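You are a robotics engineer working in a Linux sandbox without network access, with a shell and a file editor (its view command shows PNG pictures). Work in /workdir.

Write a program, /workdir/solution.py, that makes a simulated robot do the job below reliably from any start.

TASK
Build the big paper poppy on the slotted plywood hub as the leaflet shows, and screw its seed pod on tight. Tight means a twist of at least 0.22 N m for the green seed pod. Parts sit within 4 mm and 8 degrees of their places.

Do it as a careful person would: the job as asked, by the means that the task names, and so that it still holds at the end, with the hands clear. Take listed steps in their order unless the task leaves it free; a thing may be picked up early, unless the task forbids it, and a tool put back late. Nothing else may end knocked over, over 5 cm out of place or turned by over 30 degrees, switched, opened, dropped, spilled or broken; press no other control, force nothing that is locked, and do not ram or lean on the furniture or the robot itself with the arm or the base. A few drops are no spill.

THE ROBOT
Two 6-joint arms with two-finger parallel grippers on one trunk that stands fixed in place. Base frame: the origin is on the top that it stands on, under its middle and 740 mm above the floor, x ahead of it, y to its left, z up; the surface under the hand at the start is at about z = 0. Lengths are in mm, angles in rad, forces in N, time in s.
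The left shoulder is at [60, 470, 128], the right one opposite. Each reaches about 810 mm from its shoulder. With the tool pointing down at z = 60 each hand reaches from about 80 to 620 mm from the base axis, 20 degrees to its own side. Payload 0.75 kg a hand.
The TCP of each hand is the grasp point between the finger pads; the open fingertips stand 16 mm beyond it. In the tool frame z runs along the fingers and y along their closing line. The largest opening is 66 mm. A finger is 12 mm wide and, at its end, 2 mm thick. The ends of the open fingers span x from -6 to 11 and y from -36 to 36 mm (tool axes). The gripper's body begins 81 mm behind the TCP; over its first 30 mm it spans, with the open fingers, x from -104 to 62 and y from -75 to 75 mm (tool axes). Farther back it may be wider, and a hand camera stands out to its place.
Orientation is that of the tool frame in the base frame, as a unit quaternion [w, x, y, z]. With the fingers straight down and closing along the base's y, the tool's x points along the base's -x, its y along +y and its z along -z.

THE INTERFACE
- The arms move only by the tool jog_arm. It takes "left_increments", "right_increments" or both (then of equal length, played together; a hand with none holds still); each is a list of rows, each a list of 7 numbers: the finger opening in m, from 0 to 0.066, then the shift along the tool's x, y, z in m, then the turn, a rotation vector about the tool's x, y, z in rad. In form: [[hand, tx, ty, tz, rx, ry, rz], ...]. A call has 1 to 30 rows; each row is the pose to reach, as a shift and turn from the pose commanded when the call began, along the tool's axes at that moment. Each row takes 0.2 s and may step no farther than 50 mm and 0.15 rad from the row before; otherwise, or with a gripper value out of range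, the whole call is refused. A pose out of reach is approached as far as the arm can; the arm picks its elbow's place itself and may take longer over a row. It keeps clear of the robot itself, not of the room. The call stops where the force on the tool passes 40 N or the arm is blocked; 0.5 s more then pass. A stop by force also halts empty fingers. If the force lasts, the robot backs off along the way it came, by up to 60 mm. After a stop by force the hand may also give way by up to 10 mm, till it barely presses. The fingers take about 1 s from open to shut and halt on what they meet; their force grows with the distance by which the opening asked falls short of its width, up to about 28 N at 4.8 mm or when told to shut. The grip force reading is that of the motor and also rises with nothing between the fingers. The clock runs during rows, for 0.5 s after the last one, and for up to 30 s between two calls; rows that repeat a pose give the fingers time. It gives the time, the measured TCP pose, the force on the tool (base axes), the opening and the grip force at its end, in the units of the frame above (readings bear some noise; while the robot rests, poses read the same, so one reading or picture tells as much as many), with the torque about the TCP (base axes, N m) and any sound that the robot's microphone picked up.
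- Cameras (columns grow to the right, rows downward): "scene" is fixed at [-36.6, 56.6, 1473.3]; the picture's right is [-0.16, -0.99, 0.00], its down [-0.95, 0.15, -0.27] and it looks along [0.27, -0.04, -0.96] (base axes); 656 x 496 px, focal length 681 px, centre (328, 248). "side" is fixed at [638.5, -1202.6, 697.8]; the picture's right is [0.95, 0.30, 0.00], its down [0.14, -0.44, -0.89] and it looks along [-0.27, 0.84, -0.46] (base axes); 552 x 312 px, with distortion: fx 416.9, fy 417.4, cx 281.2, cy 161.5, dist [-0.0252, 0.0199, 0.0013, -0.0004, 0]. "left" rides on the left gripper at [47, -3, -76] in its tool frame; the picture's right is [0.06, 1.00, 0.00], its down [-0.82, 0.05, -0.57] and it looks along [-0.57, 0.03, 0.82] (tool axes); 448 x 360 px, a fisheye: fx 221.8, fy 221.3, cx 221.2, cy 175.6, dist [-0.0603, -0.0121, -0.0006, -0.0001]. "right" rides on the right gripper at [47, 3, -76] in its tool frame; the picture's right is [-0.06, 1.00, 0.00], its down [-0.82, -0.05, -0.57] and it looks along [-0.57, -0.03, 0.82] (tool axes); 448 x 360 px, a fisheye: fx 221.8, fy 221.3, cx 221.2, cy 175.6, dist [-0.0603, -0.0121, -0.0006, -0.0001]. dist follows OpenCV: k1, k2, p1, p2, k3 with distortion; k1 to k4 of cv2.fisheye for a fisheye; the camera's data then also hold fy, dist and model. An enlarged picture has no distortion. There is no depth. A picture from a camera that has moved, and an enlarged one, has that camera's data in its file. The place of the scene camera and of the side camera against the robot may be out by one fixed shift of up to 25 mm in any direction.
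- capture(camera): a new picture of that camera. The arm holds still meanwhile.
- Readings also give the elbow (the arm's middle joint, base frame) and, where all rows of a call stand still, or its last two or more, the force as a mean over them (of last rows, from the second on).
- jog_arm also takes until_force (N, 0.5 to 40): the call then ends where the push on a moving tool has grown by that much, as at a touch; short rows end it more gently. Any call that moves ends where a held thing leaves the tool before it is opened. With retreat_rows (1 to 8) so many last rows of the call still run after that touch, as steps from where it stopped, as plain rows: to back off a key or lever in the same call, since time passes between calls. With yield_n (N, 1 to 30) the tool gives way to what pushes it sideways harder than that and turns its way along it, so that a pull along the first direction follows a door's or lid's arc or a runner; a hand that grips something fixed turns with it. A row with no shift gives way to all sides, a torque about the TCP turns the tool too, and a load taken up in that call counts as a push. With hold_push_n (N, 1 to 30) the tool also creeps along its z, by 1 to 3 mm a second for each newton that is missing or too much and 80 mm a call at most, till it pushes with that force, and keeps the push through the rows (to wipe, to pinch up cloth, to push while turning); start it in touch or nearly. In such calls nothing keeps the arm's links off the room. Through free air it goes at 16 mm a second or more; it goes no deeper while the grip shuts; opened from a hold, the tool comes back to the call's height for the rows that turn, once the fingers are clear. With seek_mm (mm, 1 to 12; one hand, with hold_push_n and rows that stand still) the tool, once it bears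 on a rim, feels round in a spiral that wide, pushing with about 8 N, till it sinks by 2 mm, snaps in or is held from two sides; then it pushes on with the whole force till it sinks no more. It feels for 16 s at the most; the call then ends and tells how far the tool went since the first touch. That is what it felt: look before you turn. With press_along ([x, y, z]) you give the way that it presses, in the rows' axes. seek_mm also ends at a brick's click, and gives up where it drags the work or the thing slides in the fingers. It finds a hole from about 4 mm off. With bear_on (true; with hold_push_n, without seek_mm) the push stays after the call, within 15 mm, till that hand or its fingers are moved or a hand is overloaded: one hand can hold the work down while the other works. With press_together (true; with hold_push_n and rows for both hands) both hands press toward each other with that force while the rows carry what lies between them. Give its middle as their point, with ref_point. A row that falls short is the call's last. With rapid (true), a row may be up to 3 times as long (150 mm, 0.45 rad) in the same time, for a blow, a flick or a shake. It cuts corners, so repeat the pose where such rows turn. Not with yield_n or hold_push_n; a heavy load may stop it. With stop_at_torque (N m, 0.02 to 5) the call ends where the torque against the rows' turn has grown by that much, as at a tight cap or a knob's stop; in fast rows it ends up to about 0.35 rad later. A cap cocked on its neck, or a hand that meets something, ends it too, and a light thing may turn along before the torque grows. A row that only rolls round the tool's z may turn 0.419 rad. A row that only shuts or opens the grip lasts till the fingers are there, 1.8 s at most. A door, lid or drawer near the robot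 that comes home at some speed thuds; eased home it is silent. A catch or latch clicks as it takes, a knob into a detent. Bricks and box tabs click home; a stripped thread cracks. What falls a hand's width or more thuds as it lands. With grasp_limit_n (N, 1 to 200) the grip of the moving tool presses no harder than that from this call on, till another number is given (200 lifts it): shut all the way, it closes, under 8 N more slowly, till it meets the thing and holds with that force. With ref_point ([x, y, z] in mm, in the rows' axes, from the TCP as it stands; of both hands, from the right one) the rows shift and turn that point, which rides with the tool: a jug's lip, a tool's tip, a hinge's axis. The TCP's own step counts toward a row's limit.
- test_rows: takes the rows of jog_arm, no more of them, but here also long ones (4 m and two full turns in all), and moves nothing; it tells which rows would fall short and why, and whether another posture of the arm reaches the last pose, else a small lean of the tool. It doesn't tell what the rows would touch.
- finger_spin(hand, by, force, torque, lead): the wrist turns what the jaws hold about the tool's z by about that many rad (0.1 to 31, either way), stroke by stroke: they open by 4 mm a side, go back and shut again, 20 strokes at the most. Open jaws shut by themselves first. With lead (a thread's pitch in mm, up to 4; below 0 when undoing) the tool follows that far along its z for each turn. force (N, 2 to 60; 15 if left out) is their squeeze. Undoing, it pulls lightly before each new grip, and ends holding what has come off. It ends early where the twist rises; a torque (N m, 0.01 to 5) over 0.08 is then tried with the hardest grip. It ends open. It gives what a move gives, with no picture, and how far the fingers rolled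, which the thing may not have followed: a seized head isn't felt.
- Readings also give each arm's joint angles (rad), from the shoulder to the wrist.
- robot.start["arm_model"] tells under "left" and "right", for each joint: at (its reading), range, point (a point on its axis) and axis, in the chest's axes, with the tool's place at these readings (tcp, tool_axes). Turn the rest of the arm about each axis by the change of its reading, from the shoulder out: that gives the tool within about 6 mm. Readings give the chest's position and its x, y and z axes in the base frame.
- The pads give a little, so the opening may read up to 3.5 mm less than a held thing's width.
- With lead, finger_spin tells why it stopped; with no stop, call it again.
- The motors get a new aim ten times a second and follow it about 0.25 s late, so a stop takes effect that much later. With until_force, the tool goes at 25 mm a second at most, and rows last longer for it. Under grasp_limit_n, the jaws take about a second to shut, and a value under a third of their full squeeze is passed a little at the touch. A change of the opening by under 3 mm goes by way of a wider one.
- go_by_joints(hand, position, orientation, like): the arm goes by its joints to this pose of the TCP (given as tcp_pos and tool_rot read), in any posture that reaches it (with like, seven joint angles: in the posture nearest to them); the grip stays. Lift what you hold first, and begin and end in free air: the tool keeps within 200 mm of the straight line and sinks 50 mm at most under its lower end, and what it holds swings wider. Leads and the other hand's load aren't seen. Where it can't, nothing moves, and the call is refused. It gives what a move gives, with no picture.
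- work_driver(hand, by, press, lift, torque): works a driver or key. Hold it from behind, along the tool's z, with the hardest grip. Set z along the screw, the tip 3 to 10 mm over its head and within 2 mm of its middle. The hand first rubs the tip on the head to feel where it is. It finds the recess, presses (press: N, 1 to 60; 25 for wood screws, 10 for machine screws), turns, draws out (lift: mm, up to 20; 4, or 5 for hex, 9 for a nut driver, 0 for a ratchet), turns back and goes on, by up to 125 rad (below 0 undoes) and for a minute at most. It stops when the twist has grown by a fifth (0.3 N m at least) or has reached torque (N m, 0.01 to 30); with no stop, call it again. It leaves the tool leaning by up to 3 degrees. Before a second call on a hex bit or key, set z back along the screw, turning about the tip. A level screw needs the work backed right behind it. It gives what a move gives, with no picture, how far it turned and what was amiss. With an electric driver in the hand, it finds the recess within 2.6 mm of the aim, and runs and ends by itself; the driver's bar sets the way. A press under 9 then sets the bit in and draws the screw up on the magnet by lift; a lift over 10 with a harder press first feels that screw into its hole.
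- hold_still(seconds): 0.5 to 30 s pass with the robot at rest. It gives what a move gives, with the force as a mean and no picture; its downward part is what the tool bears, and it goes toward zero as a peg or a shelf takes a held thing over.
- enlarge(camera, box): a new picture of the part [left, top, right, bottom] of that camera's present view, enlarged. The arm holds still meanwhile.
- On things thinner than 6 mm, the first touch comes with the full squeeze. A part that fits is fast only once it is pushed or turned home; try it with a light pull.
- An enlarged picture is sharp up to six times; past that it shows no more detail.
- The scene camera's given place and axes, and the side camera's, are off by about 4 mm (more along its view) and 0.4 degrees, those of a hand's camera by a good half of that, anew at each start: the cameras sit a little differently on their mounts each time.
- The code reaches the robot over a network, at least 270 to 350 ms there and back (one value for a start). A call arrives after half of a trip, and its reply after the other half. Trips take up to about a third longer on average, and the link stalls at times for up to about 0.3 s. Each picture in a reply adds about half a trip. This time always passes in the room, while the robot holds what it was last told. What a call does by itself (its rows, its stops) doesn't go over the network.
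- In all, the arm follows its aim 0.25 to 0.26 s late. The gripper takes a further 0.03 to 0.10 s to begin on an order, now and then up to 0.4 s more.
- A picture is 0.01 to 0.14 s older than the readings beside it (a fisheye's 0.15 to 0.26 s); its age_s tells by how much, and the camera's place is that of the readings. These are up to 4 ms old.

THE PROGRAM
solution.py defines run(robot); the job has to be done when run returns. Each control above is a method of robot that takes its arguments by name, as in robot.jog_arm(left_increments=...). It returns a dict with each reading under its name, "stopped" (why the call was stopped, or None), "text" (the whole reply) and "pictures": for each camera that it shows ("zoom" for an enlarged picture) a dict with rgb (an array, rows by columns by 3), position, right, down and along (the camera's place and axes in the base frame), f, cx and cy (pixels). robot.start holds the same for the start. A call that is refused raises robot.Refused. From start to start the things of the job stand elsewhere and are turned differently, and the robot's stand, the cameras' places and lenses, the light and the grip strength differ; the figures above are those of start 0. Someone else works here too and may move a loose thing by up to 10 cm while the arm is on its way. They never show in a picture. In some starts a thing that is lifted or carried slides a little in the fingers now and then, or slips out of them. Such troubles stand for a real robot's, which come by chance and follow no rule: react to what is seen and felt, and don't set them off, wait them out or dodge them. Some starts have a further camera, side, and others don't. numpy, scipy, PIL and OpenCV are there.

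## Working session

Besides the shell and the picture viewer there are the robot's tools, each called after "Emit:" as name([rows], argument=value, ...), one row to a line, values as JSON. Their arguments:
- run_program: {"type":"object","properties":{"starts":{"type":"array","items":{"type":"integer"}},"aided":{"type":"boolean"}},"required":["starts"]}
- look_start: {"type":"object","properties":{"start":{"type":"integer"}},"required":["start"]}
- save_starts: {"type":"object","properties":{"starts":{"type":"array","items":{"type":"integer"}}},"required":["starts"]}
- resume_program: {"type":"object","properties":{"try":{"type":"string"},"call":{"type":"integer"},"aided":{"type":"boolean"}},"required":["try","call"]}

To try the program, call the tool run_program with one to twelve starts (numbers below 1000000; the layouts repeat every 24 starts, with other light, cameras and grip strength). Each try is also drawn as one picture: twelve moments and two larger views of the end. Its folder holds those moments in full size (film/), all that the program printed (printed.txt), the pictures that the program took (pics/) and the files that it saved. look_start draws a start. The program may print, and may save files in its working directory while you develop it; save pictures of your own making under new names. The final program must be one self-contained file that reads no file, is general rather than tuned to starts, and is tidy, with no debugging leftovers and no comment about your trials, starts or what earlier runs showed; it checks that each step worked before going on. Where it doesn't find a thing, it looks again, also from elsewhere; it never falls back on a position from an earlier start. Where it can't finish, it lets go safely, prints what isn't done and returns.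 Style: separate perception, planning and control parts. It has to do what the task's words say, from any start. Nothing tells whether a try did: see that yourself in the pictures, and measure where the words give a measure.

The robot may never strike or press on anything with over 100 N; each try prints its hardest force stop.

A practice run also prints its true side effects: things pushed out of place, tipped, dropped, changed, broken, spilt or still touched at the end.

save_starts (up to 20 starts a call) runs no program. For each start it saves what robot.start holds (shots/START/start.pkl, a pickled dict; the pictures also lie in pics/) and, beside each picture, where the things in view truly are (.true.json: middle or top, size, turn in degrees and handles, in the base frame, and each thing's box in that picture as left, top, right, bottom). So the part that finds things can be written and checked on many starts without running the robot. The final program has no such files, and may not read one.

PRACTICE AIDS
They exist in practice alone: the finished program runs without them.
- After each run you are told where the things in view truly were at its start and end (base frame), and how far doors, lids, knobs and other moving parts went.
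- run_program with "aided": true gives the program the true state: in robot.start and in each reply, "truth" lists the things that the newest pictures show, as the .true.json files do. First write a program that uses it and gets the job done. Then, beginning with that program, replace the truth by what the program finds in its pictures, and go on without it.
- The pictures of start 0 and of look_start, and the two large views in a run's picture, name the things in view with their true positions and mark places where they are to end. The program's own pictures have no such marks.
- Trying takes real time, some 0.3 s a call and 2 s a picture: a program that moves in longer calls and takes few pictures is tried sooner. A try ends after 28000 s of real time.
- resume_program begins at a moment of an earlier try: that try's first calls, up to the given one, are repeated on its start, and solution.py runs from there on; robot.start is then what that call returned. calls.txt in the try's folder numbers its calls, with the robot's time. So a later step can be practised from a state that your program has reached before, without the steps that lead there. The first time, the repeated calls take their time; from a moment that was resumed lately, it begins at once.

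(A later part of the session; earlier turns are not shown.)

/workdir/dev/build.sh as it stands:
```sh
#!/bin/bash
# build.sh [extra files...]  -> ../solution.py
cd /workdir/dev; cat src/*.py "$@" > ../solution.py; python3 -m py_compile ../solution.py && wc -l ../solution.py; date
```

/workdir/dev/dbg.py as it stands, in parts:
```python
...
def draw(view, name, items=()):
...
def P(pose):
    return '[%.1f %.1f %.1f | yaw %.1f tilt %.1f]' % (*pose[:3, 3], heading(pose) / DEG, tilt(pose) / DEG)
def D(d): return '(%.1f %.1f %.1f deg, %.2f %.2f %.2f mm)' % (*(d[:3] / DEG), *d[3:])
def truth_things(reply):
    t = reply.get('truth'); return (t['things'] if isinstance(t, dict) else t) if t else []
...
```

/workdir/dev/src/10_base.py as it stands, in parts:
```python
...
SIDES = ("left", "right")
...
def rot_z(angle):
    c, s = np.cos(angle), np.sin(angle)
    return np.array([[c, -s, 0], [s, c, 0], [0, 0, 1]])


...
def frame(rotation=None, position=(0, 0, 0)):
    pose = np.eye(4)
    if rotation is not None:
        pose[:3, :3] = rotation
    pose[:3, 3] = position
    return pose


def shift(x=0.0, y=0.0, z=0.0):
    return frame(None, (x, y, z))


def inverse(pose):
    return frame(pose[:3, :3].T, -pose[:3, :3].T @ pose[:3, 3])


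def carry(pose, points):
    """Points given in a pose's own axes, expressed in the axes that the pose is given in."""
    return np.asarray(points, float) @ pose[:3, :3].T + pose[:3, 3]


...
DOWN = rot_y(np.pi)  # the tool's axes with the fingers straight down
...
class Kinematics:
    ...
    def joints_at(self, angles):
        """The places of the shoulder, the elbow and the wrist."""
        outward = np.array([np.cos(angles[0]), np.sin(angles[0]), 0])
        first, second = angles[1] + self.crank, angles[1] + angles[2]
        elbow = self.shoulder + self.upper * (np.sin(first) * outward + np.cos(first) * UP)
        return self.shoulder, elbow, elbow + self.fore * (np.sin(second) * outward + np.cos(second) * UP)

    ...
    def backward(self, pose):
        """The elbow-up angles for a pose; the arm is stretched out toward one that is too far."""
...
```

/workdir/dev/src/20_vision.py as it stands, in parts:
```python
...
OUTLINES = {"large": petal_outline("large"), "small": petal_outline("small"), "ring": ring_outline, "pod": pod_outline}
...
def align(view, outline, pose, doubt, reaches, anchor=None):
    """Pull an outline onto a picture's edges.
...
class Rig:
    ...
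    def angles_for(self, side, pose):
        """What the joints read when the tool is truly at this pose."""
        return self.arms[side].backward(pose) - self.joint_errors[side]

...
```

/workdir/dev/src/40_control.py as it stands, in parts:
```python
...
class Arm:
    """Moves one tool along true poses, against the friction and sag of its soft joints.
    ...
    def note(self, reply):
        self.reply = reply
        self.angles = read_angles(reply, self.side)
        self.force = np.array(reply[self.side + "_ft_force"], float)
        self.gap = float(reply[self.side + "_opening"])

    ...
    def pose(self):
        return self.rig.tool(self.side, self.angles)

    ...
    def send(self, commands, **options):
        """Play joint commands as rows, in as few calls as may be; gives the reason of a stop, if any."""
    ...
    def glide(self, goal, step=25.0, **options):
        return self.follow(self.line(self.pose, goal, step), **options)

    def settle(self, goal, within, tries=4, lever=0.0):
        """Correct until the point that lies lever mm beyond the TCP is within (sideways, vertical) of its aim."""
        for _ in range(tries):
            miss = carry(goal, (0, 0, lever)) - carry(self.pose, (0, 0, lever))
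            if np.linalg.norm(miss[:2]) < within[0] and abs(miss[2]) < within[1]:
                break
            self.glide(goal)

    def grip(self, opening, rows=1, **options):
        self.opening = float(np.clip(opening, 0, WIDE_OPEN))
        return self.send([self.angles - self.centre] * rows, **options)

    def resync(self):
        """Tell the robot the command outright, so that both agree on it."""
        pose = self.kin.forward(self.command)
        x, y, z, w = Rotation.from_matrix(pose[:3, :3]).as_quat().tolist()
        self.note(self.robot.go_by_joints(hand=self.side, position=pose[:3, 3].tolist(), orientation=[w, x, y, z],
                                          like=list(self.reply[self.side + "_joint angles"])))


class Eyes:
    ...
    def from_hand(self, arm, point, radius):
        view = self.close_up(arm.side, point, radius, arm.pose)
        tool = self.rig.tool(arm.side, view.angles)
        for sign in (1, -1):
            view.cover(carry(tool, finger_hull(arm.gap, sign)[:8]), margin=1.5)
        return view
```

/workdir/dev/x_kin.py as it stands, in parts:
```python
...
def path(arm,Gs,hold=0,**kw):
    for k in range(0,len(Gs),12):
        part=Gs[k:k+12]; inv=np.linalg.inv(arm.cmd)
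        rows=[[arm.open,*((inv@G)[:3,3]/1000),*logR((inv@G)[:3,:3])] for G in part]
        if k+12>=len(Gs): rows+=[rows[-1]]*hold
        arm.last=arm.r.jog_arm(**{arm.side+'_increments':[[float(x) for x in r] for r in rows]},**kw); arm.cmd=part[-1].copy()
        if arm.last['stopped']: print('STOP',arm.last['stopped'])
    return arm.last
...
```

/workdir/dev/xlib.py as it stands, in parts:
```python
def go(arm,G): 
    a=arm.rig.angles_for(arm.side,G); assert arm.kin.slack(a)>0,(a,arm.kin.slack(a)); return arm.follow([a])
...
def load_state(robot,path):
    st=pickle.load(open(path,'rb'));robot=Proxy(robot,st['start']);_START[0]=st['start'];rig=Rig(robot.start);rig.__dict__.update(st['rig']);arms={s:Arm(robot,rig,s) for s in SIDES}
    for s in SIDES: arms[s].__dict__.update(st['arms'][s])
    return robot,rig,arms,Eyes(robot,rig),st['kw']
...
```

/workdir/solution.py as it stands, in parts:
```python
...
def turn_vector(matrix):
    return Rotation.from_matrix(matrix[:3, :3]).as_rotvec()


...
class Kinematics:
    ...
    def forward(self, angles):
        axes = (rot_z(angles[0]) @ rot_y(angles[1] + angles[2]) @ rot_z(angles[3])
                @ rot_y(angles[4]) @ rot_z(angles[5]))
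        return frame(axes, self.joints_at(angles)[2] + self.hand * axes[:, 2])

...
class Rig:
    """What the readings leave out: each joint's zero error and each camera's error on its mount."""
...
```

View /workdir/v/a.png

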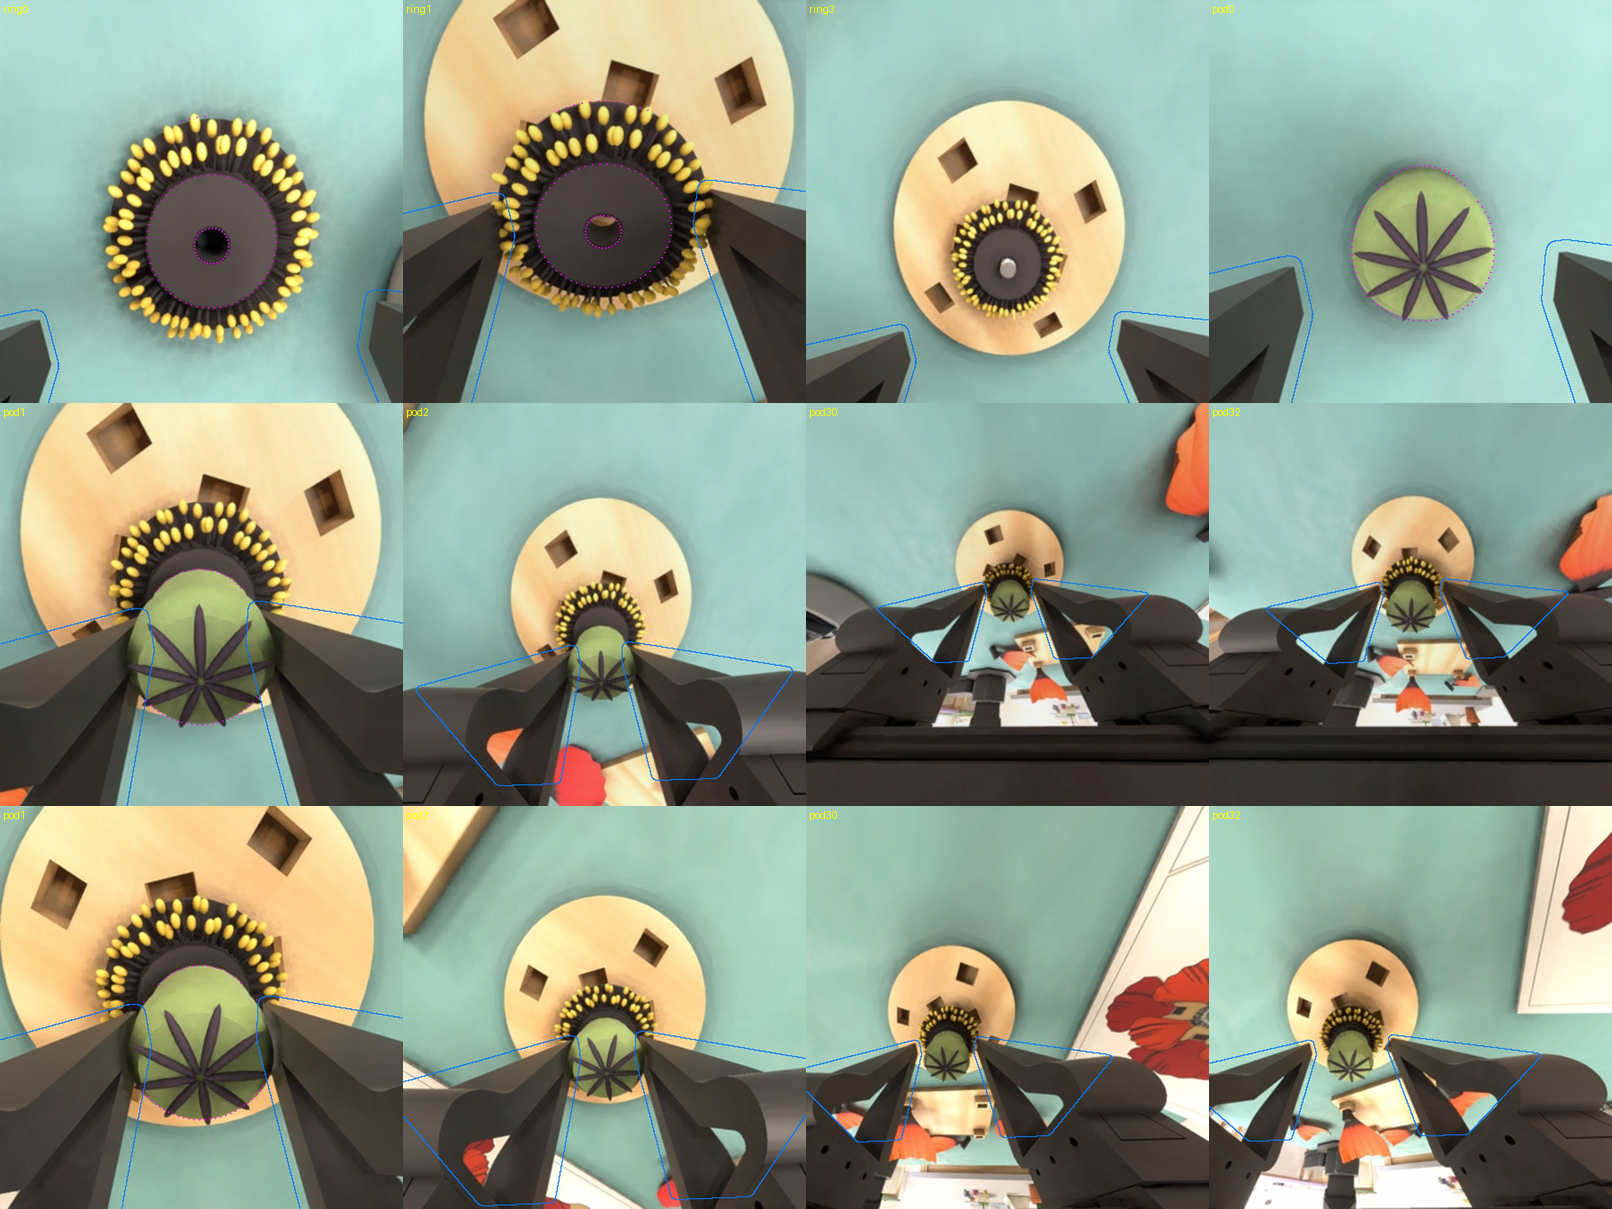

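```bash
cd /workdir/dev
tail -12 ../runs/015_start1/calls.txt; cat > e8.py <<'EOF'
def tail(r):
    return ' / '.join(l for l in r['text'].split('\n') if not l.startswith(('left_','right_','chest','left j','right j')))[:200]
def tr(r):
    return ' '.join('%s %s y%d'%(t['name'].split()[-1],t['centre'],t['yaw']) for t in truth_things(r) if t['name'].split()[-1] in('hub','pod','ring'))
def main(robot):
    robot,rig,arms,eyes,kw=load_state(robot,'/workdir/runs/015_start1/stpod.pkl');hub=kw['hub'];held=kw['held'];s='right';a=arms[s];print(P(a.pose@held),D(np.r_[0,0,0,held[:3,3]]))
    r=robot.jog_arm(right_increments=[[0,0,0,0,0,0,0]]*12,hold_push_n=3);a.note(r);print(tail(r),P(a.pose@held),a.force);a.command=a.angles-a.centre
    a.grip(46,rows=3);a.resync();pod=shift(*hub[:2,3],57)
    for k in range(11):
        d=pod[:2,3]-a.kin.shoulder[:2];G=frame(rot_z(np.arctan2(d[1],d[0])+2.75)@DOWN,pod[:3,3]+(0,0,16+9))
        q=rig.angles_for(s,G);n=int(abs(q[5]-a.angles[5])/.41)+1
        r=robot.jog_arm(right_increments=[[.046,0,0,0,0,0,(q[5]-a.angles[5])*j/n] for j in range(1,n+1)]);a.note(r);a.command[5]=q[5];a.command[:5]=(a.angles-a.centre)[:5];a.resync()
        v=eyes.from_hand(a,pod[:3,3]+(0,0,15),30);f=align(v,OUTLINES['pod'],pod,[.01,.01,.001,3,3,3],(4,3,2,1,.5,.5));draw(v,f'pod{k}',[(OUTLINES['pod'],f.pose,(255,0,255))]);pod=shift(*f.pose[:3,3])
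        G[:3,3]=pod[:3,3]+(0,0,25);a.settle(G,(.8,1.5),tries=3,lever=10);m=carry(inverse(a.pose),pod[:3,3]);a.grip(0)
        r=robot.jog_arm(right_increments=[[0,0,0,0,0,0,5.5*j/22] for j in range(1,23)],hold_push_n=8,stop_at_torque=.3);z0=a.pose[2,3];q0=a.angles[5];a.note(r);a.command=a.angles-a.centre
        print(k,pod[:3,3],'%.2f'%f.share,m,'gap',a.gap,'dz %.1f'%(a.pose[2,3]-z0),'roll %.2f'%(a.angles[5]-q0),r['right_moment'],a.force,tail(r),tr(robot.capture(camera='right')))
        a.grip(46,rows=3);a.resync()
EOF
./build.sh dbg.py xlib.py e8.py
```

```text
45 85.8 s jog_arm
46 86.1 s enlarge
47 87.4 s jog_arm
48 87.7 s enlarge
49 105.9 s jog_arm
50 106.4 s enlarge
51 161.0 s finger_spin
52 161.3 s enlarge
53 191.6 s finger_spin
54 192.0 s enlarge
55 290.4 s finger_spin
56 290.8 s enlarge
857 ../solution.py
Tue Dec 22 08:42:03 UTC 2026
```

Emit:
resume_program(try="015_start1", call=48, aided=true)

```text
start 1: the program ran to its end; ended at 304 s after 120 calls; force stops 0; side effects: none; picture: runs/016_start1/film.png
truly, at the start (base frame, mm): slotted plywood hub middle [301.0, -71.0, 30.0], turned -94.0 degrees; large red petal middle [236.0, 356.0, 14.0], turned -69.0 degrees; large red petal middle [470.0, 410.0, 8.0], turned 18.0 degrees; large red petal middle [285.0, 194.0, 36.0], turned 90.0 degrees; large red petal middle [481.0, 105.0, 20.0], turned 151.0 degrees; small orange petal middle [229.0, -281.0, 15.0], turned -43.0 degrees; small orange petal middle [507.0, -54.0, 9.0], turned 113.0 degrees; small orange petal middle [285.0, -414.0, 53.0], turned -90.0 degrees; small orange petal middle [460.0, -476.0, 9.0], turned 41.0 degrees; black stamen ring middle [101.0, -31.0, 6.0], turned 11.0 degrees; green seed pod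 middle [140.0, -152.0, 15.0], turned -105.0 degrees; large petal board middle [371.0, 213.0, 14.0], turned -90.0 degrees; small petal board middle [354.0, -304.0, 14.0], turned -90.0 degrees; leaflet middle [702.0, -70.0, 133.0], turned -91.0 degrees
truly, at the end (base frame, mm): slotted plywood hub middle [355.0, -13.0, 30.0], turned 81.0 degrees; large red petal middle [236.0, 356.0, 14.0], turned -69.0 degrees; large red petal middle [470.0, 410.0, 8.0], turned 18.0 degrees; large red petal middle [285.0, 194.0, 36.0], turned 90.0 degrees; large red petal middle [481.0, 105.0, 20.0], turned 151.0 degrees; small orange petal middle [229.0, -281.0, 15.0], turned -43.0 degrees; small orange petal middle [507.0, -54.0, 9.0], turned 113.0 degrees; small orange petal middle [285.0, -414.0, 53.0], turned -90.0 degrees; small orange petal middle [460.0, -476.0, 9.0], turned 41.0 degrees; black stamen ring middle [355.0, -13.0, 44.0], turned 162.0 degrees; green seed pod middle [355.0, -13.0, 65.0], turned 54.0 degrees; large petal board middle [371.0, 213.0, 14.0], turned -90.0 degrees; small petal board middle [354.0, -304.0, 14.0], turned -90.0 degrees; leaflet middle [702.0, -70.0, 133.0], turned -91.0 degrees
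t 0.5] (0.0 0.0 0.0 deg, 3.29 0.42 20.84 mm)
clock: 91.2 [301.0 -68.4 58.4 | yaw -17.3 tilt 0.7] [-1.3 -0.6  0.7]
0 [305.52 -68.17  53.37] 0.15 [ 1.76 -0.18 25.17] gap 30.3 dz -3.5 roll 5.49 [-0.08, -0.27, 0.12] [-2.3 -1.9  8.4] clock: 107.8 hub [311.0, -61.0, 30.0] y-111 ring [311.0, -62.0, 44.0] y-30 pod [311.0, -61.0, 72.0] y-58
1 [310.94 -60.35  56.11] 0.44 [ 0.99 -0.92 25.64] gap 32.5 dz -2.0 roll 5.48 [-0.13, -0.33, 0.07] [-0.2  0.3  5.4] clock: 128.0 hub [316.0, -58.0, 30.0] y-126 ring [315.0, -58.0, 44.0] y-44 pod [316.0, -58.0, 71.0] y-13
2 [315.69 -56.4   55.65] 0.44 [-0.61 -0.61 26.44] gap 32.5 dz -2.7 roll 5.49 [-0.01, -0.31, 0.08] [0.3 0.5 7.6] clock: 146.5 hub [320.0, -52.0, 30.0] y-145 ring [320.0, -52.0, 44.0] y-64 pod [320.0, -52.0, 70.0] y33
3 [319.42 -50.66  54.41] 0.36 [-0.16 -0.03 25.  ] gap 32.3 dz -2.1 roll 5.48 [-0.01, -0.41, 0.06] [0.5 0.7 6.5] clock: 165.1 hub [325.0, -46.0, 30.0] y-150 ring [324.0, -46.0, 44.0] y-69 pod [325.0, -46.0, 68.0] y79
4 [324.36 -44.76  53.23] 0.33 [-0.02  0.01 25.75] gap 32.4 dz -0.8 roll 5.49 [0.05, -0.42, 0.06] [-0.7 -1.1  4.4] clock: 182.6 hub [329.0, -42.0, 30.0] y-178 ring [329.0, -42.0, 44.0] y-97 pod [329.0, -42.0, 68.0] y125
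5 [329.   -40.11  52.31] 0.41 [ 0.11  0.47 24.03] gap 32.2 dz -1.2 roll 5.49 [-0.16, -0.32, 0.1] [ 1.3  1.4 11.1] clock: 200.2 hub [334.0, -36.0, 30.0] y179 ring [333.0, -36.0, 44.0] y-99 pod [334.0, -36.0, 66.0] y171
6 [333.47 -35.06  51.83] 0.36 [ 0.51  0.34 24.48] gap 32.5 dz -1.3 roll 5.49 [-0.09, -0.41, 0.06] [0.8 1.8 5.6] clock: 216.9 hub [338.0, -33.0, 30.0] y168 ring [337.0, -32.0, 44.0] y-111 pod [338.0, -33.0, 65.0] y-144
7 [338.4  -30.12  50.93] 0.44 [ 0.13 -0.56 24.99] gap 32.6 dz -1.4 roll 5.48 [0.03, -0.05, 0.41] [1.9 2.1 9.9] clock: 237.6 hub [343.0, -29.0, 30.0] y-69 ring [343.0, -30.0, 44.0] y11 pod [343.0, -29.0, 65.0] y-94
8 [343.66 -26.85  50.99] 0.52 [ 1.48  0.67 24.75] gap 32.2 dz -2.4 roll 5.48 [-0.17, -0.16, 0.33] [1.5 2.7 8.3] clock: 258.5 hub [346.0, -25.0, 30.0] y-20 ring [347.0, -25.0, 44.0] y61 pod [346.0, -25.0, 65.0] y-45
9 [346.99 -22.18  50.86] 0.41 [-0.75  1.15 25.87] gap 32.4 dz -1.2 roll 5.48 [-0.12, 0.01, 0.47] [ 1.2  2.  11.6] clock: 279.7 hub [350.0, -20.0, 30.0] y30 ring [351.0, -19.0, 44.0] y111 pod [350.0, -20.0, 65.0] y4
10 [348.85 -18.3   50.71] 0.33 [-0.53  0.97 25.29] gap 32.2 dz -1.9 roll 5.47 [-0.11, -0.25, 0.39] [1.4 2.4 9.8] clock: 300.2 hub [356.0, -13.0, 30.0] y82 ring [356.0, -13.0, 44.0] y162 pod [356.0, -13.0, 65.0] y54
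```

```bash
cd /workdir
python3 - <<'EOF'
import pickle,sys,numpy as np
sys.path.insert(0,'/workdir')
from solution import *
st=pickle.load(open('shots/0/start.pkl','rb'));k=Rig(st).arms['right']
def jac(q):
    T=k.forward(q);J=np.zeros((6,6))
    for j in range(6):
        d=np.zeros(6);d[j]=1e-5;U=k.forward(q+d);J[:3,j]=(U[:3,3]-T[:3,3])/1e-5/1000;J[3:,j]=turn_vector(U[:3,:3]@T[:3,:3].T)/1e-5
    return J
for r in ('runs/014_start6','runs/014_start4'):
  L=pickle.load(open(r+'/log.pkl','rb'));C=np.array([l[1][-1] for l in L]);Q=np.array([l[2] for l in L]);F=np.array([l[4] for l in L])
  J=jac(Q.mean(0));A=np.linalg.inv(J.T)[:3];lag=Q-C;lag-=lag.mean(0)
  X=(A[None]*lag[:,None,:]).reshape(-1,6);y=(F-F.mean(0)).ravel();K=np.linalg.lstsq(X[:,:5],y,rcond=None)[0];print(K,np.std(y),np.std(y-X[:,:5]@K),F.mean(0),F.std(0));print(J[:3,:3])
  print(np.linalg.lstsq(lag*1000,F-F.mean(0),rcond=None)[0].T)
EOF
```

```text
[ 22.6   53.42  52.77  51.83 -93.5 ] 1.8678412686190018 0.9566509790661039 [ 0.14  0.17 -0.24] [1.31 2.65 1.31]
[[-0.44 -0.02 -0.11]
 [ 0.21 -0.03 -0.24]
 [ 0.   -0.49 -0.28]]
[[-0.04  0.1  -0.14  0.05 -0.21 -0.03]
 [ 0.02  0.22 -0.31  0.09 -0.45  0.01]
 [-0.01 -0.06 -0.12 -0.01 -0.09  0.01]]
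[ 26.93  42.24  41.52 331.51 -84.36] 1.8131741710913059 1.233968485429746 [ 0.13  0.24 -0.24] [1.35 2.61 1.11]
[[-0.44 -0.02 -0.11]
 [ 0.21 -0.03 -0.24]
 [ 0.   -0.49 -0.28]]
[[-0.02  0.09 -0.13 -0.08 -0.21  0.  ]
 [ 0.07  0.19 -0.26 -0.13 -0.44  0.03]
 [ 0.01 -0.06 -0.11 -0.   -0.07  0.01]]
```

```bash
cd /workdir/dev; cat > e9.py <<'EOF'
def main(robot):
    rig=Rig(robot.start);arms={s:Arm(robot,rig,s) for s in SIDES};a=arms['right']
    for x in SIDES: arms[x].resync()
    go(arms['left'],frame(DOWN,[250,560,230]));a.opening=0
    for mode in ('joint','cart'):
        go(a,frame(rot_z(1.1)@DOWN,[230,-30,110]));a.glide(frame(rot_z(1.1)@DOWN,[230,-30,40]));a.glide(frame(rot_z(1.1)@DOWN,[230,-30,24]),step=8);p0=a.pose;c0=a.command.copy()
        sh,el,wr=a.kin.joints_at(a.angles);tip=a.pose[:3,3];lv=np.array([0,np.linalg.norm((tip-sh)[:2]),np.linalg.norm((tip-el)[:2]),0,0,0])/1000
        dz=a.rig.angles_for('right',shift(z=-1)@p0)-a.angles
        for k in range(1,11):
            c=c0+dz*min(k,3)*4+(max(k-3,0)*(lv*.0125 if mode=='joint' else dz*4))
            a.send([c]);print(mode,k,a.pose[:3,3]-p0[:3,3],a.force,a.reply['right_moment'],(a.angles-a.command)*1000,'cmd dz %.1f'%(a.kin.forward(c)[2,3]-a.kin.forward(c0)[2,3]))
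        a.command=c;a.send([c0]);a.glide(shift(z=60)@a.pose);a.resync()
EOF
./build.sh dbg.py xlib.py e9.py
```

```text
852 ../solution.py
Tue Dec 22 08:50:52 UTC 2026
```

Emit:
run_program(starts=[3], aided=true)

```text
start 3: the program ran to its end; ended at 47 s after 35 calls; force stops 3, the hardest at 47 N; side effects: none; picture: runs/017_start3/film.png
truly, at the start (base frame, mm): slotted plywood hub middle [475.0, -131.0, 30.0], turned -84.0 degrees; large red petal middle [187.0, 322.0, 8.0], turned 117.0 degrees; large red petal middle [502.0, 375.0, 8.0], turned 128.0 degrees; large red petal middle [318.0, 93.0, 36.0], turned 93.0 degrees; large red petal middle [490.0, 101.0, 36.0], turned 93.0 degrees; small orange petal middle [109.0, -281.0, 9.0], turned 116.0 degrees; small orange petal middle [492.0, -309.0, 12.0], turned -69.0 degrees; small orange petal middle [212.0, -565.0, 9.0], turned 108.0 degrees; small orange petal middle [565.0, -495.0, 9.0], turned 116.0 degrees; black stamen ring middle [153.0, 101.0, 6.0], turned 172.0 degrees; green seed pod middle [342.0, -181.0, 15.0], turned 166.0 degrees; small petal board middle [381.0, -383.0, 14.0], turned -104.0 degrees; large petal board middle [403.0, 116.0, 14.0], turned -87.0 degrees; leaflet middle [696.0, -151.0, 133.0], turned -89.0 degrees; notebook middle [690.0, -720.0, 7.0], turned -82.0 degrees
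truly, at the end (base frame, mm): slotted plywood hub middle [475.0, -131.0, 30.0], turned -84.0 degrees; large red petal middle [187.0, 322.0, 8.0], turned 117.0 degrees; large red petal middle [502.0, 375.0, 8.0], turned 128.0 degrees; large red petal middle [318.0, 93.0, 36.0], turned 93.0 degrees; large red petal middle [490.0, 101.0, 36.0], turned 93.0 degrees; small orange petal middle [109.0, -281.0, 9.0], turned 116.0 degrees; small orange petal middle [492.0, -309.0, 12.0], turned -69.0 degrees; small orange petal middle [212.0, -565.0, 9.0], turned 108.0 degrees; small orange petal middle [565.0, -495.0, 9.0], turned 116.0 degrees; black stamen ring middle [153.0, 101.0, 6.0], turned 172.0 degrees; green seed pod middle [342.0, -181.0, 15.0], turned 166.0 degrees; large petal board middle [403.0, 116.0, 14.0], turned -87.0 degrees; small petal board middle [381.0, -383.0, 14.0], turned -104.0 degrees
joint 1 [-0.17 -0.44 -4.37] [-0.2 -0.7  1.6] [-0.01, 0.01, 0.03] [-1.15  6.67  1.67 -3.99  1.88  0.32] cmd dz -4.0
joint 2 [-0.15 -0.37 -7.59] [1.1 1.  7.2] [-0.11, 0.12, 0.01] [-1.15  4.64  2.34 -3.98  1.24  0.3 ] cmd dz -8.0
joint 3 [-0.15 -0.37 -7.59] [-0.4 -1.2 13.3] [-0.28, 0.19, 0.02] [-1.15 -1.38 -1.99 -3.97 11.6   0.28] cmd dz -12.0
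joint 4 [-0.1  -0.24 -7.17] [ 0.5 -0.9 15.3] [-0.25, 0.12, 0.05] [-1.15 -9.29 -3.38 -3.97  8.6   0.28] cmd dz -15.7
joint 5 [-0.08 -0.18 -7.43] [-0.6 -2.3 15.9] [-0.13, 0.04, 0.06] [ -1.15 -15.2   -5.76  -3.97   6.6    0.28] cmd dz -19.4
joint 6 [-0.08 -0.18 -7.43] [-0.2 -2.7 17.9] [-0.16, 0.07, 0.04] [ -1.15 -21.1   -9.14  -3.97   6.6    0.28] cmd dz -23.0
joint 7 [-0.08 -0.18 -7.43] [-1.  -3.6 23. ] [-0.2, 0.06, 0.05] [ -1.15 -27.01 -12.53  -3.97   6.6   -1.72] cmd dz -26.6
joint 8 [-0.4  -0.06 -7.43] [ 0.1 -3.1 25.6] [-0.28, 0.07, 0.06] [ -1.15 -32.92 -15.91  -1.97   6.6   -1.72] cmd dz -30.3
joint 9 [-0.4  -0.06 -7.43] [-0.7 -3.5 28.4] [-0.19, 0.12, 0.06] [ -1.15 -38.83 -19.29  -1.97   6.6   -1.72] cmd dz -33.8
joint 10 [-0.55 -0.43 -7.44] [-0.5 -3.  30.8] [-0.19, 0.13, 0.05] [ -1.15 -44.73 -22.68  -1.97   8.6   -1.72] cmd dz -37.4
cart 1 [ 1.11  0.26 -4.1 ] [-0.2  1.9  2.1] [-0.03, 0.03, -0.06] [ 5.18  6.52  0.57  0.37 -2.3   3.73] cmd dz -4.0
cart 2 [ 0.91 -0.27 -6.1 ] [-0.7  0.5  8.7] [-0.06, 0.07, -0.02] [5.18 2.45 0.3  0.37 3.04 3.73] cmd dz -8.0
cart 3 [ 0.91 -0.27 -5.96] [-0.9 -1.  15. ] [-0.32, 0.11, -0.02] [ 5.18 -5.62 -0.96  0.37  9.37  3.73] cmd dz -12.0
cart 4 [ 0.91 -0.27 -5.96] [-2.  -4.7 18.5] [-0.26, 0.09, -0.05] [  5.18 -11.69  -5.23   0.37  19.71   3.73] cmd dz -16.0
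cart 5 [ 0.91 -0.27 -5.96] [-4.  -7.2 24.1] [-0.45, 0.17, -0.04] [  5.18 -17.76  -9.49   0.37  30.04   3.73] cmd dz -19.9
cart 6 [ 0.81 -0.53 -6.49] [-3.9 -9.1 28.9] [-0.59, 0.24, -0.01] [  5.18 -23.83 -11.76   0.37  38.38   3.73] cmd dz -23.9
cart 7 [ 0.89 -0.32 -5.55] [ -4.7 -10.2  35. ] [-0.74, 0.33, 0.0] [  5.18 -31.9  -16.02   0.37  48.71   3.73] cmd dz -27.9
cart 8 [ 1.04 -0.89 -6.08] [0.5 0.4 0.5] [-0.02, 0.09, -0.02] [ 2.78 19.8   3.56  0.37  1.59  1.34] cmd dz -31.8
cart 9 [ 1.6  -1.08 -5.99] [0.5 0.3 2. ] [0.0, 0.02, 0.0] [ 2.78 19.8   3.56  0.37  1.59  1.34] cmd dz -35.8
cart 10 [ 2.08 -0.83 -5.98] [0.4 0.6 1.3] [-0.05, 0.05, -0.01] [ 2.78 19.8   3.56  0.37  1.59  1.34] cmd dz -39.7
```

```bash
cd /workdir/dev
cat > e8.py <<'EOF'
def tail(r):
    return ' / '.join(l for l in r['text'].split('\n') if not l.startswith(('left_','right_','chest','left j','right j','clock')))[:200]
def tr(r):
    return ' '.join('%s %s y%d'%(t['name'].split()[-1],t['centre'],t['yaw']) for t in truth_things(r) if t['name'].split()[-1] in('hub','pod'))
def lever(a):
    sh,el,wr=a.kin.joints_at(a.angles);tip=a.pose[:3,3];lv=np.array([0,np.linalg.norm((tip-sh)[:2]),np.linalg.norm((tip-el)[:2]),0,0,0]);return lv/(lv@lv)
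def roll(a,by,sink=0,rate=.4,**kw):
    n=int(abs(by)/rate)+1;c0=a.command.copy();lv=lever(a);cs=[c0+lv*sink*j/n+np.r_[0,0,0,0,0,by*j/n] for j in range(1,n+1)]
    rows=[]
    for j,c in enumerate(cs):
        rows.append([a.opening/1000,0,0,sink*(j+1)/n/1000,0,0,by*(j+1)/n])
    a.note(a.robot.jog_arm(right_increments=rows,**kw));a.command=a.kin.backward(a.kin.forward(c0)@shift(z=sink));a.command[5]=c0[5]+by
    if a.reply['stopped']: a.command[5]=a.angles[5]
def main(robot):
    robot,rig,arms,eyes,kw=load_state(robot,'/workdir/runs/015_start1/stpod.pkl');hub=kw['hub'];held=kw['held'];s='right';a=arms[s]
    a.glide(shift(z=-6.5)@a.pose,step=3);print(P(a.pose@held),a.force)
    a.grip(46,rows=3);pod=shift(*hub[:2,3],57)
    for k in range(12):
        d=pod[:2,3]-a.kin.shoulder[:2];G=frame(rot_z(np.arctan2(d[1],d[0])+2.75)@DOWN,pod[:3,3]+(0,0,16+9))
        q=rig.angles_for(s,G);roll(a,q[5]-a.angles[5]);a.resync()
        v=eyes.from_hand(a,pod[:3,3]+(0,0,15),30);f=align(v,OUTLINES['pod'],pod,[.01,.01,.001,3,3,.5],(4,3,2,1,.5,.5));draw(v,f'pod{k}',[(OUTLINES['pod'],f.pose,(255,0,255))]);pod=shift(*f.pose[:2,3],max(50,57.5-1.1*k))
        G[:3,3]=pod[:3,3]+(0,0,25);a.settle(G,(1.,2),tries=3,lever=10);m=carry(inverse(a.pose),pod[:3,3]);a.grip(0);p0=a.pose;q0=a.angles[5]
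        press=(1.5 if k<8 else (7,7,14,24)[k-8]);a.send([a.command+lever(a)*press]);f0=a.force
        roll(a,5.5 if k<8 else 2.,1.1 if k<8 else 0,rate=.4 if k<8 else .1,stop_at_torque=.3 if k<10 else 1.5);r=a.reply
        print(k,'%.2f'%f.share,m[:2],'d',a.pose[:3,3]-p0[:3,3],'roll %.2f'%(a.angles[5]-q0),r['right_moment'],f0,a.force,r['clock'],tail(r),tr(robot.capture(camera='right')))
        a.command[:5]=(a.angles-a.centre)[:5];a.resync();a.grip(46,rows=3)
EOF
./build.sh dbg.py xlib.py e8.py
```

```text
866 ../solution.py
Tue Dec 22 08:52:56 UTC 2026
```

Emit:
resume_program(try="015_start1", call=48, aided=true)

```text
start 1: the program ran to its end; ended at 284 s after 128 calls; force stops 0; side effects: none; picture: runs/018_start1/film.png
truly, at the start (base frame, mm): slotted plywood hub middle [301.0, -71.0, 30.0], turned -94.0 degrees; large red petal middle [236.0, 356.0, 14.0], turned -69.0 degrees; large red petal middle [470.0, 410.0, 8.0], turned 18.0 degrees; large red petal middle [285.0, 194.0, 36.0], turned 90.0 degrees; large red petal middle [481.0, 105.0, 20.0], turned 151.0 degrees; small orange petal middle [229.0, -281.0, 15.0], turned -43.0 degrees; small orange petal middle [507.0, -54.0, 9.0], turned 113.0 degrees; small orange petal middle [285.0, -414.0, 53.0], turned -90.0 degrees; small orange petal middle [460.0, -476.0, 9.0], turned 41.0 degrees; black stamen ring middle [101.0, -31.0, 6.0], turned 11.0 degrees; green seed pod middle [140.0, -152.0, 15.0], turned -105.0 degrees; large petal board middle [371.0, 213.0, 14.0], turned -90.0 degrees; small petal board middle [354.0, -304.0, 14.0], turned -90.0 degrees; leaflet middle [702.0, -70.0, 133.0], turned -91.0 degrees
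truly, at the end (base frame, mm): slotted plywood hub middle [304.0, -80.0, 30.0], turned -14.0 degrees; large red petal middle [236.0, 356.0, 14.0], turned -69.0 degrees; large red petal middle [470.0, 410.0, 8.0], turned 18.0 degrees; large red petal middle [285.0, 194.0, 36.0], turned 90.0 degrees; large red petal middle [481.0, 105.0, 20.0], turned 151.0 degrees; small orange petal middle [229.0, -281.0, 15.0], turned -43.0 degrees; small orange petal middle [507.0, -54.0, 9.0], turned 113.0 degrees; small orange petal middle [285.0, -414.0, 53.0], turned -90.0 degrees; small orange petal middle [460.0, -476.0, 9.0], turned 41.0 degrees; black stamen ring middle [303.0, -80.0, 44.0], turned 70.0 degrees; green seed pod middle [304.0, -80.0, 68.0], turned 143.0 degrees; small petal board middle [354.0, -304.0, 14.0], turned -90.0 degrees; large petal board middle [371.0, 213.0, 14.0], turned -90.0 degrees; leaflet middle [702.0, -70.0, 133.0], turned -91.0 degrees
[300.7 -68.8 56.9 | yaw -17.3 tilt 0.8] [-0.5 -0.7  4.2]
0 0.47 [-0.62  0.02] d [-0.17  0.45 -0.37] roll 5.49 [0.04, -0.1, 0.03] [0.4 1.1 1.5] [-2.6 -3.2 -0.2] 103.0  hub [304.0, -71.0, 30.0] y46 pod [304.0, -71.0, 73.0] y-78
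1 0.40 [0.15 0.48] d [ 0.97  1.98 -0.01] roll 5.49 [0.04, 0.03, 0.06] [-2.  -3.1  0.1] [-0.2  1.4  0. ] 118.9  hub [305.0, -71.0, 30.0] y93 pod [305.0, -71.0, 72.0] y-32
2 0.47 [-0.75  0.47] d [-0.8   0.49  0.  ] roll 5.49 [0.0, -0.01, -0.02] [-0.5 -0.7 -0.3] [ 0.3 -1.1  0.8] 134.0  hub [305.0, -71.0, 30.0] y-95 pod [305.0, -71.0, 72.0] y13
3 0.47 [-1.11 -0.97] d [-0.6   0.83  0.  ] roll 5.49 [-0.04, 0.01, 0.08] [-0.6 -1.2  0.1] [0.5 0.4 0.3] 151.4  hub [306.0, -72.0, 30.0] y80 pod [307.0, -72.0, 72.0] y58
4 0.45 [-0.61  0.78] d [-0.42  0.38 -0.94] roll 5.49 [-0.17, 0.19, 0.08] [-1.3 -1.6  0.9] [-0.3  0.7  0.7] 168.3  hub [306.0, -72.0, 30.0] y-101 pod [306.0, -72.0, 71.0] y103
5 0.45 [0.51 0.62] d [ 0.2   0.7  -0.28] roll 5.48 [-0.13, -0.11, 0.05] [0.9 0.3 0.2] [1.2 2.5 1. ] 183.0  hub [306.0, -71.0, 30.0] y71 pod [306.0, -71.0, 71.0] y148
6 0.35 [0.4  0.38] d [ 0.1   0.16 -0.65] roll 5.48 [0.0, -0.07, 0.08] [-1.2 -0.9  0. ] [-1.3 -2.6 -0.4] 200.1  hub [307.0, -71.0, 30.0] y-135 pod [307.0, -71.0, 70.0] y-166
7 0.29 [-0.55  0.1 ] d [ 0.15  0.25 -0.94] roll 5.48 [-0.02, -0.11, 0.12] [-0.6 -1.3  0.1] [ 0.4  1.  -0.1] 215.9  hub [306.0, -70.0, 30.0] y-12 pod [306.0, -71.0, 70.0] y-121
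8 0.35 [-0.17 -0.17] d [-0.71  0.64 -0.73] roll 1.99 [0.15, -0.15, 0.06] [-0.8 -2.8  1.1] [ 0.4  0.  -0.5] 232.9  hub [305.0, -73.0, 30.0] y-14 pod [305.0, -73.0, 70.0] y125
9 0.35 [-0.12 -0.99] d [-0.61  0.78  0.1 ] roll 1.99 [0.06, -0.21, 0.1] [-2.2 -2.   2.6] [-1.  -0.8  1.7] 248.2  hub [304.0, -77.0, 30.0] y-16 pod [304.0, -77.0, 69.0] y11
10 0.35 [-0.2   0.97] d [ 0.36  0.59 -1.49] roll 1.99 [0.06, 0.03, 0.06] [ 0.1 -0.6 11.8] [-0.1  0.5  8.5] 263.3  hub [304.0, -78.0, 30.0] y-16 pod [304.0, -78.0, 69.0] y-104
11 0.32 [-0.82  0.19] d [-1.69 -2.03 -2.4 ] roll 1.99 [-0.05, 0.05, 0.1] [ 3.2  2.8 14.8] [-0.8 -0.3 17.2] 280.8  hub [303.0, -80.0, 30.0] y-14 pod [303.0, -80.0, 68.0] y144
```

```bash
cd /workdir/dev; python3 - <<'EOF'
s=open('e8.py').read()
s=s[:s.index("        press=(1.5")]+'''        want=6 if k<2 else 15 if k<10 else 30;a.send([a.command+lever(a)*(11 if k<2 else 19)])
        for j in range(4):
            if a.force[2]>want-2: break
            a.send([a.command+lever(a)*min((want-a.force[2])/.75,8)])
        f0=a.force
        if k<10: roll(a,5.5,1.1,rate=.4 if k<6 else .2,stop_at_torque=.3)
        else:
            for j in range(6): roll(a,.15*(1 if k==11 else -1),0,rate=.1);print('   ',a.reply['right_moment'],'%.3f'%(a.angles[5]-q0),a.force,tail(a.reply))
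            if k==10: roll(a,1.5,0,rate=.1);print(a.reply['right_moment'])
        r=a.reply
        print(k,m[:2],'d',a.pose[:3,3]-p0[:3,3],'roll %.2f'%(a.angles[5]-q0),r['right_moment'],f0,a.force,tail(r),tr(robot.capture(camera='right')))
        a.command[:5]=(a.angles-a.centre)[:5];a.resync();a.grip(46,rows=3)
'''
s=s.replace("np.arctan2(d[1],d[0])+2.75","np.arctan2(d[1],d[0])+(2.75 if k<10 else 0)")
open('e8.py','w').write(s)
EOF
./build.sh dbg.py xlib.py e8.py
```

```text
874 ../solution.py
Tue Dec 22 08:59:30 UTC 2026
```

Emit:
resume_program(try="015_start1", call=48, aided=true)

```text
start 1: the program ran to its end; ended at 309 s after 154 calls; force stops 0; side effects: pp stamens is still touched; picture: runs/019_start1/film.png
truly, at the start (base frame, mm): slotted plywood hub middle [301.0, -71.0, 30.0], turned -94.0 degrees; large red petal middle [236.0, 356.0, 14.0], turned -69.0 degrees; large red petal middle [470.0, 410.0, 8.0], turned 18.0 degrees; large red petal middle [285.0, 194.0, 36.0], turned 90.0 degrees; large red petal middle [481.0, 105.0, 20.0], turned 151.0 degrees; small orange petal middle [229.0, -281.0, 15.0], turned -43.0 degrees; small orange petal middle [507.0, -54.0, 9.0], turned 113.0 degrees; small orange petal middle [285.0, -414.0, 53.0], turned -90.0 degrees; small orange petal middle [460.0, -476.0, 9.0], turned 41.0 degrees; black stamen ring middle [101.0, -31.0, 6.0], turned 11.0 degrees; green seed pod middle [140.0, -152.0, 15.0], turned -105.0 degrees; large petal board middle [371.0, 213.0, 14.0], turned -90.0 degrees; small petal board middle [354.0, -304.0, 14.0], turned -90.0 degrees; leaflet middle [702.0, -70.0, 133.0], turned -91.0 degrees
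truly, at the end (base frame, mm): slotted plywood hub middle [292.0, -51.0, 30.0], turned -130.0 degrees; large red petal middle [236.0, 356.0, 14.0], turned -69.0 degrees; large red petal middle [470.0, 410.0, 8.0], turned 18.0 degrees; large red petal middle [285.0, 194.0, 36.0], turned 90.0 degrees; large red petal middle [481.0, 105.0, 20.0], turned 151.0 degrees; small orange petal middle [229.0, -281.0, 15.0], turned -43.0 degrees; small orange petal middle [507.0, -54.0, 9.0], turned 113.0 degrees; small orange petal middle [285.0, -414.0, 53.0], turned -90.0 degrees; small orange petal middle [460.0, -476.0, 9.0], turned 41.0 degrees; black stamen ring middle [293.0, -52.0, 44.0], turned -65.0 degrees; green seed pod middle [292.0, -51.0, 65.0], turned 137.0 degrees; small petal board middle [354.0, -304.0, 14.0], turned -90.0 degrees; large petal board middle [371.0, 213.0, 14.0], turned -90.0 degrees; leaflet middle [702.0, -70.0, 133.0], turned -91.0 degrees
54  0.08] d [-1.89  2.58 -2.08] roll 5.49 [0.01, -0.24, 0.06] [-0.5 -0.2 15.9] [ 1.3  2.6 14.5]  hub [307.0, -66.0, 30.0] y-97 pod [307.0, -66.0, 68.0] y59
4 [0.12 0.91] d [-1.8   1.63 -2.95] roll 5.49 [0.03, 0.11, 0.04] [ 1.1  2.  15.6] [-0.2  0.5 15.3]  hub [308.0, -65.0, 30.0] y-98 pod [308.0, -65.0, 67.0] y105
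5 [-0.32  0.27] d [-1.95  2.51 -2.1 ] roll 5.48 [-0.16, 0.19, 0.1] [ 0.  -1.  17.9] [ 1.6  3.4 15.8]  hub [309.0, -64.0, 30.0] y-98 pod [309.0, -64.0, 66.0] y151
6 [0.4  0.68] d [-1.82  1.61 -2.39] roll 5.15 [-0.16, 0.24, -0.14] [ 0.4  1.8 14.6] [0.3 1.8 2.2] stopped in row 27 (right hand): the torque grew by the amount asked; the commanded pose is now the measured one hub [309.0, -63.0, 30.0] y-104 pod [309.0, -63.0, 65.0] y-142
7 [ 0.43 -0.55] d [ 0.72 -0.29 -1.15] roll 0.20 [-0.25, 0.06, -0.18] [ 0.3 -1.2 16.8] [0.1 1.6 3.3] stopped in row 3 (right hand): the torque grew by the amount asked; the commanded pose is now the measured one hub [310.0, -64.0, 30.0] y-103 pod [310.0, -64.0, 65.0] y-143
8 [-0.81  0.19] d [-1.26 -1.32 -3.91] roll 1.06 [0.28, -0.15, -0.13] [-2.2 -3.2 16.4] [-1.2 -2.3  0. ] stopped in row 7 (right hand): the torque grew by the amount asked; the commanded pose is now the measured one hub [308.0, -62.0, 30.0] y-154 pod [308.0, -62.0, 65.0] y165
9 [ 1.56 -1.58] d [-2.02 -0.01 -1.43] roll 5.48 [-0.02, 0.16, -0.15] [-0.4  0.4 13.2] [0.8 1.4 3.3] stopped in row 28 (right hand): the torque grew by the amount asked; the commanded pose is now the measured one hub [308.0, -63.0, 30.0] y-99 pod [308.0, -63.0, 65.0] y-142
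    [-0.09, 0.02, -0.43] -0.134 [ 2.4  2.1 26. ] 
    [0.02, -0.24, -0.2] -0.288 [-1.7 -0.3 22.7] 
    [-0.07, -0.21, -0.21] -0.436 [-1.   1.4 24.5] 
    [-0.05, -0.17, -0.23] -0.584 [-1.   1.3 25.8] 
    [-0.01, -0.28, -0.2] -0.738 [-0.3  1.  24.5] 
    [0.1, -0.45, -0.15] -0.890 [-1.6 -0.7 23.5] 
[0.41, 0.43, 0.64]
10 [-0.58 -0.46] d [-3.05 -3.21 -8.8 ] roll 0.57 [0.41, 0.43, 0.64] [ 1.8  2.4 31. ] [ 0.6 -0.2 26.2]  hub [306.0, -65.0, 30.0] y-101 pod [306.0, -65.0, 65.0] y178
    [0.04, 0.13, 0.28] 0.132 [ 2.2  1.4 28.2] 
    [0.24, 0.19, 0.7] 0.267 [ 1.5  1.6 27.4] 
    [0.29, 0.16, 0.69] 0.415 [ 0.4 -1.  25.3] 
    [0.42, 0.48, 0.72] 0.569 [ 1.   0.  26.8] 
    [0.73, 0.35, 0.71] 0.724 [-1.8 -2.  22.9] 
    [0.49, 0.49, 0.85] 0.865 [-0.6  1.1 28.5] 
11 [0.52 0.18] d [ -9.49  -0.42 -10.04] roll 0.86 [0.49, 0.49, 0.85] [ 1.1  2.6 32.3] [-0.6  1.1 28.5]  hub [293.0, -59.0, 30.0] y-129 pod [293.0, -59.0, 65.0] y137
```

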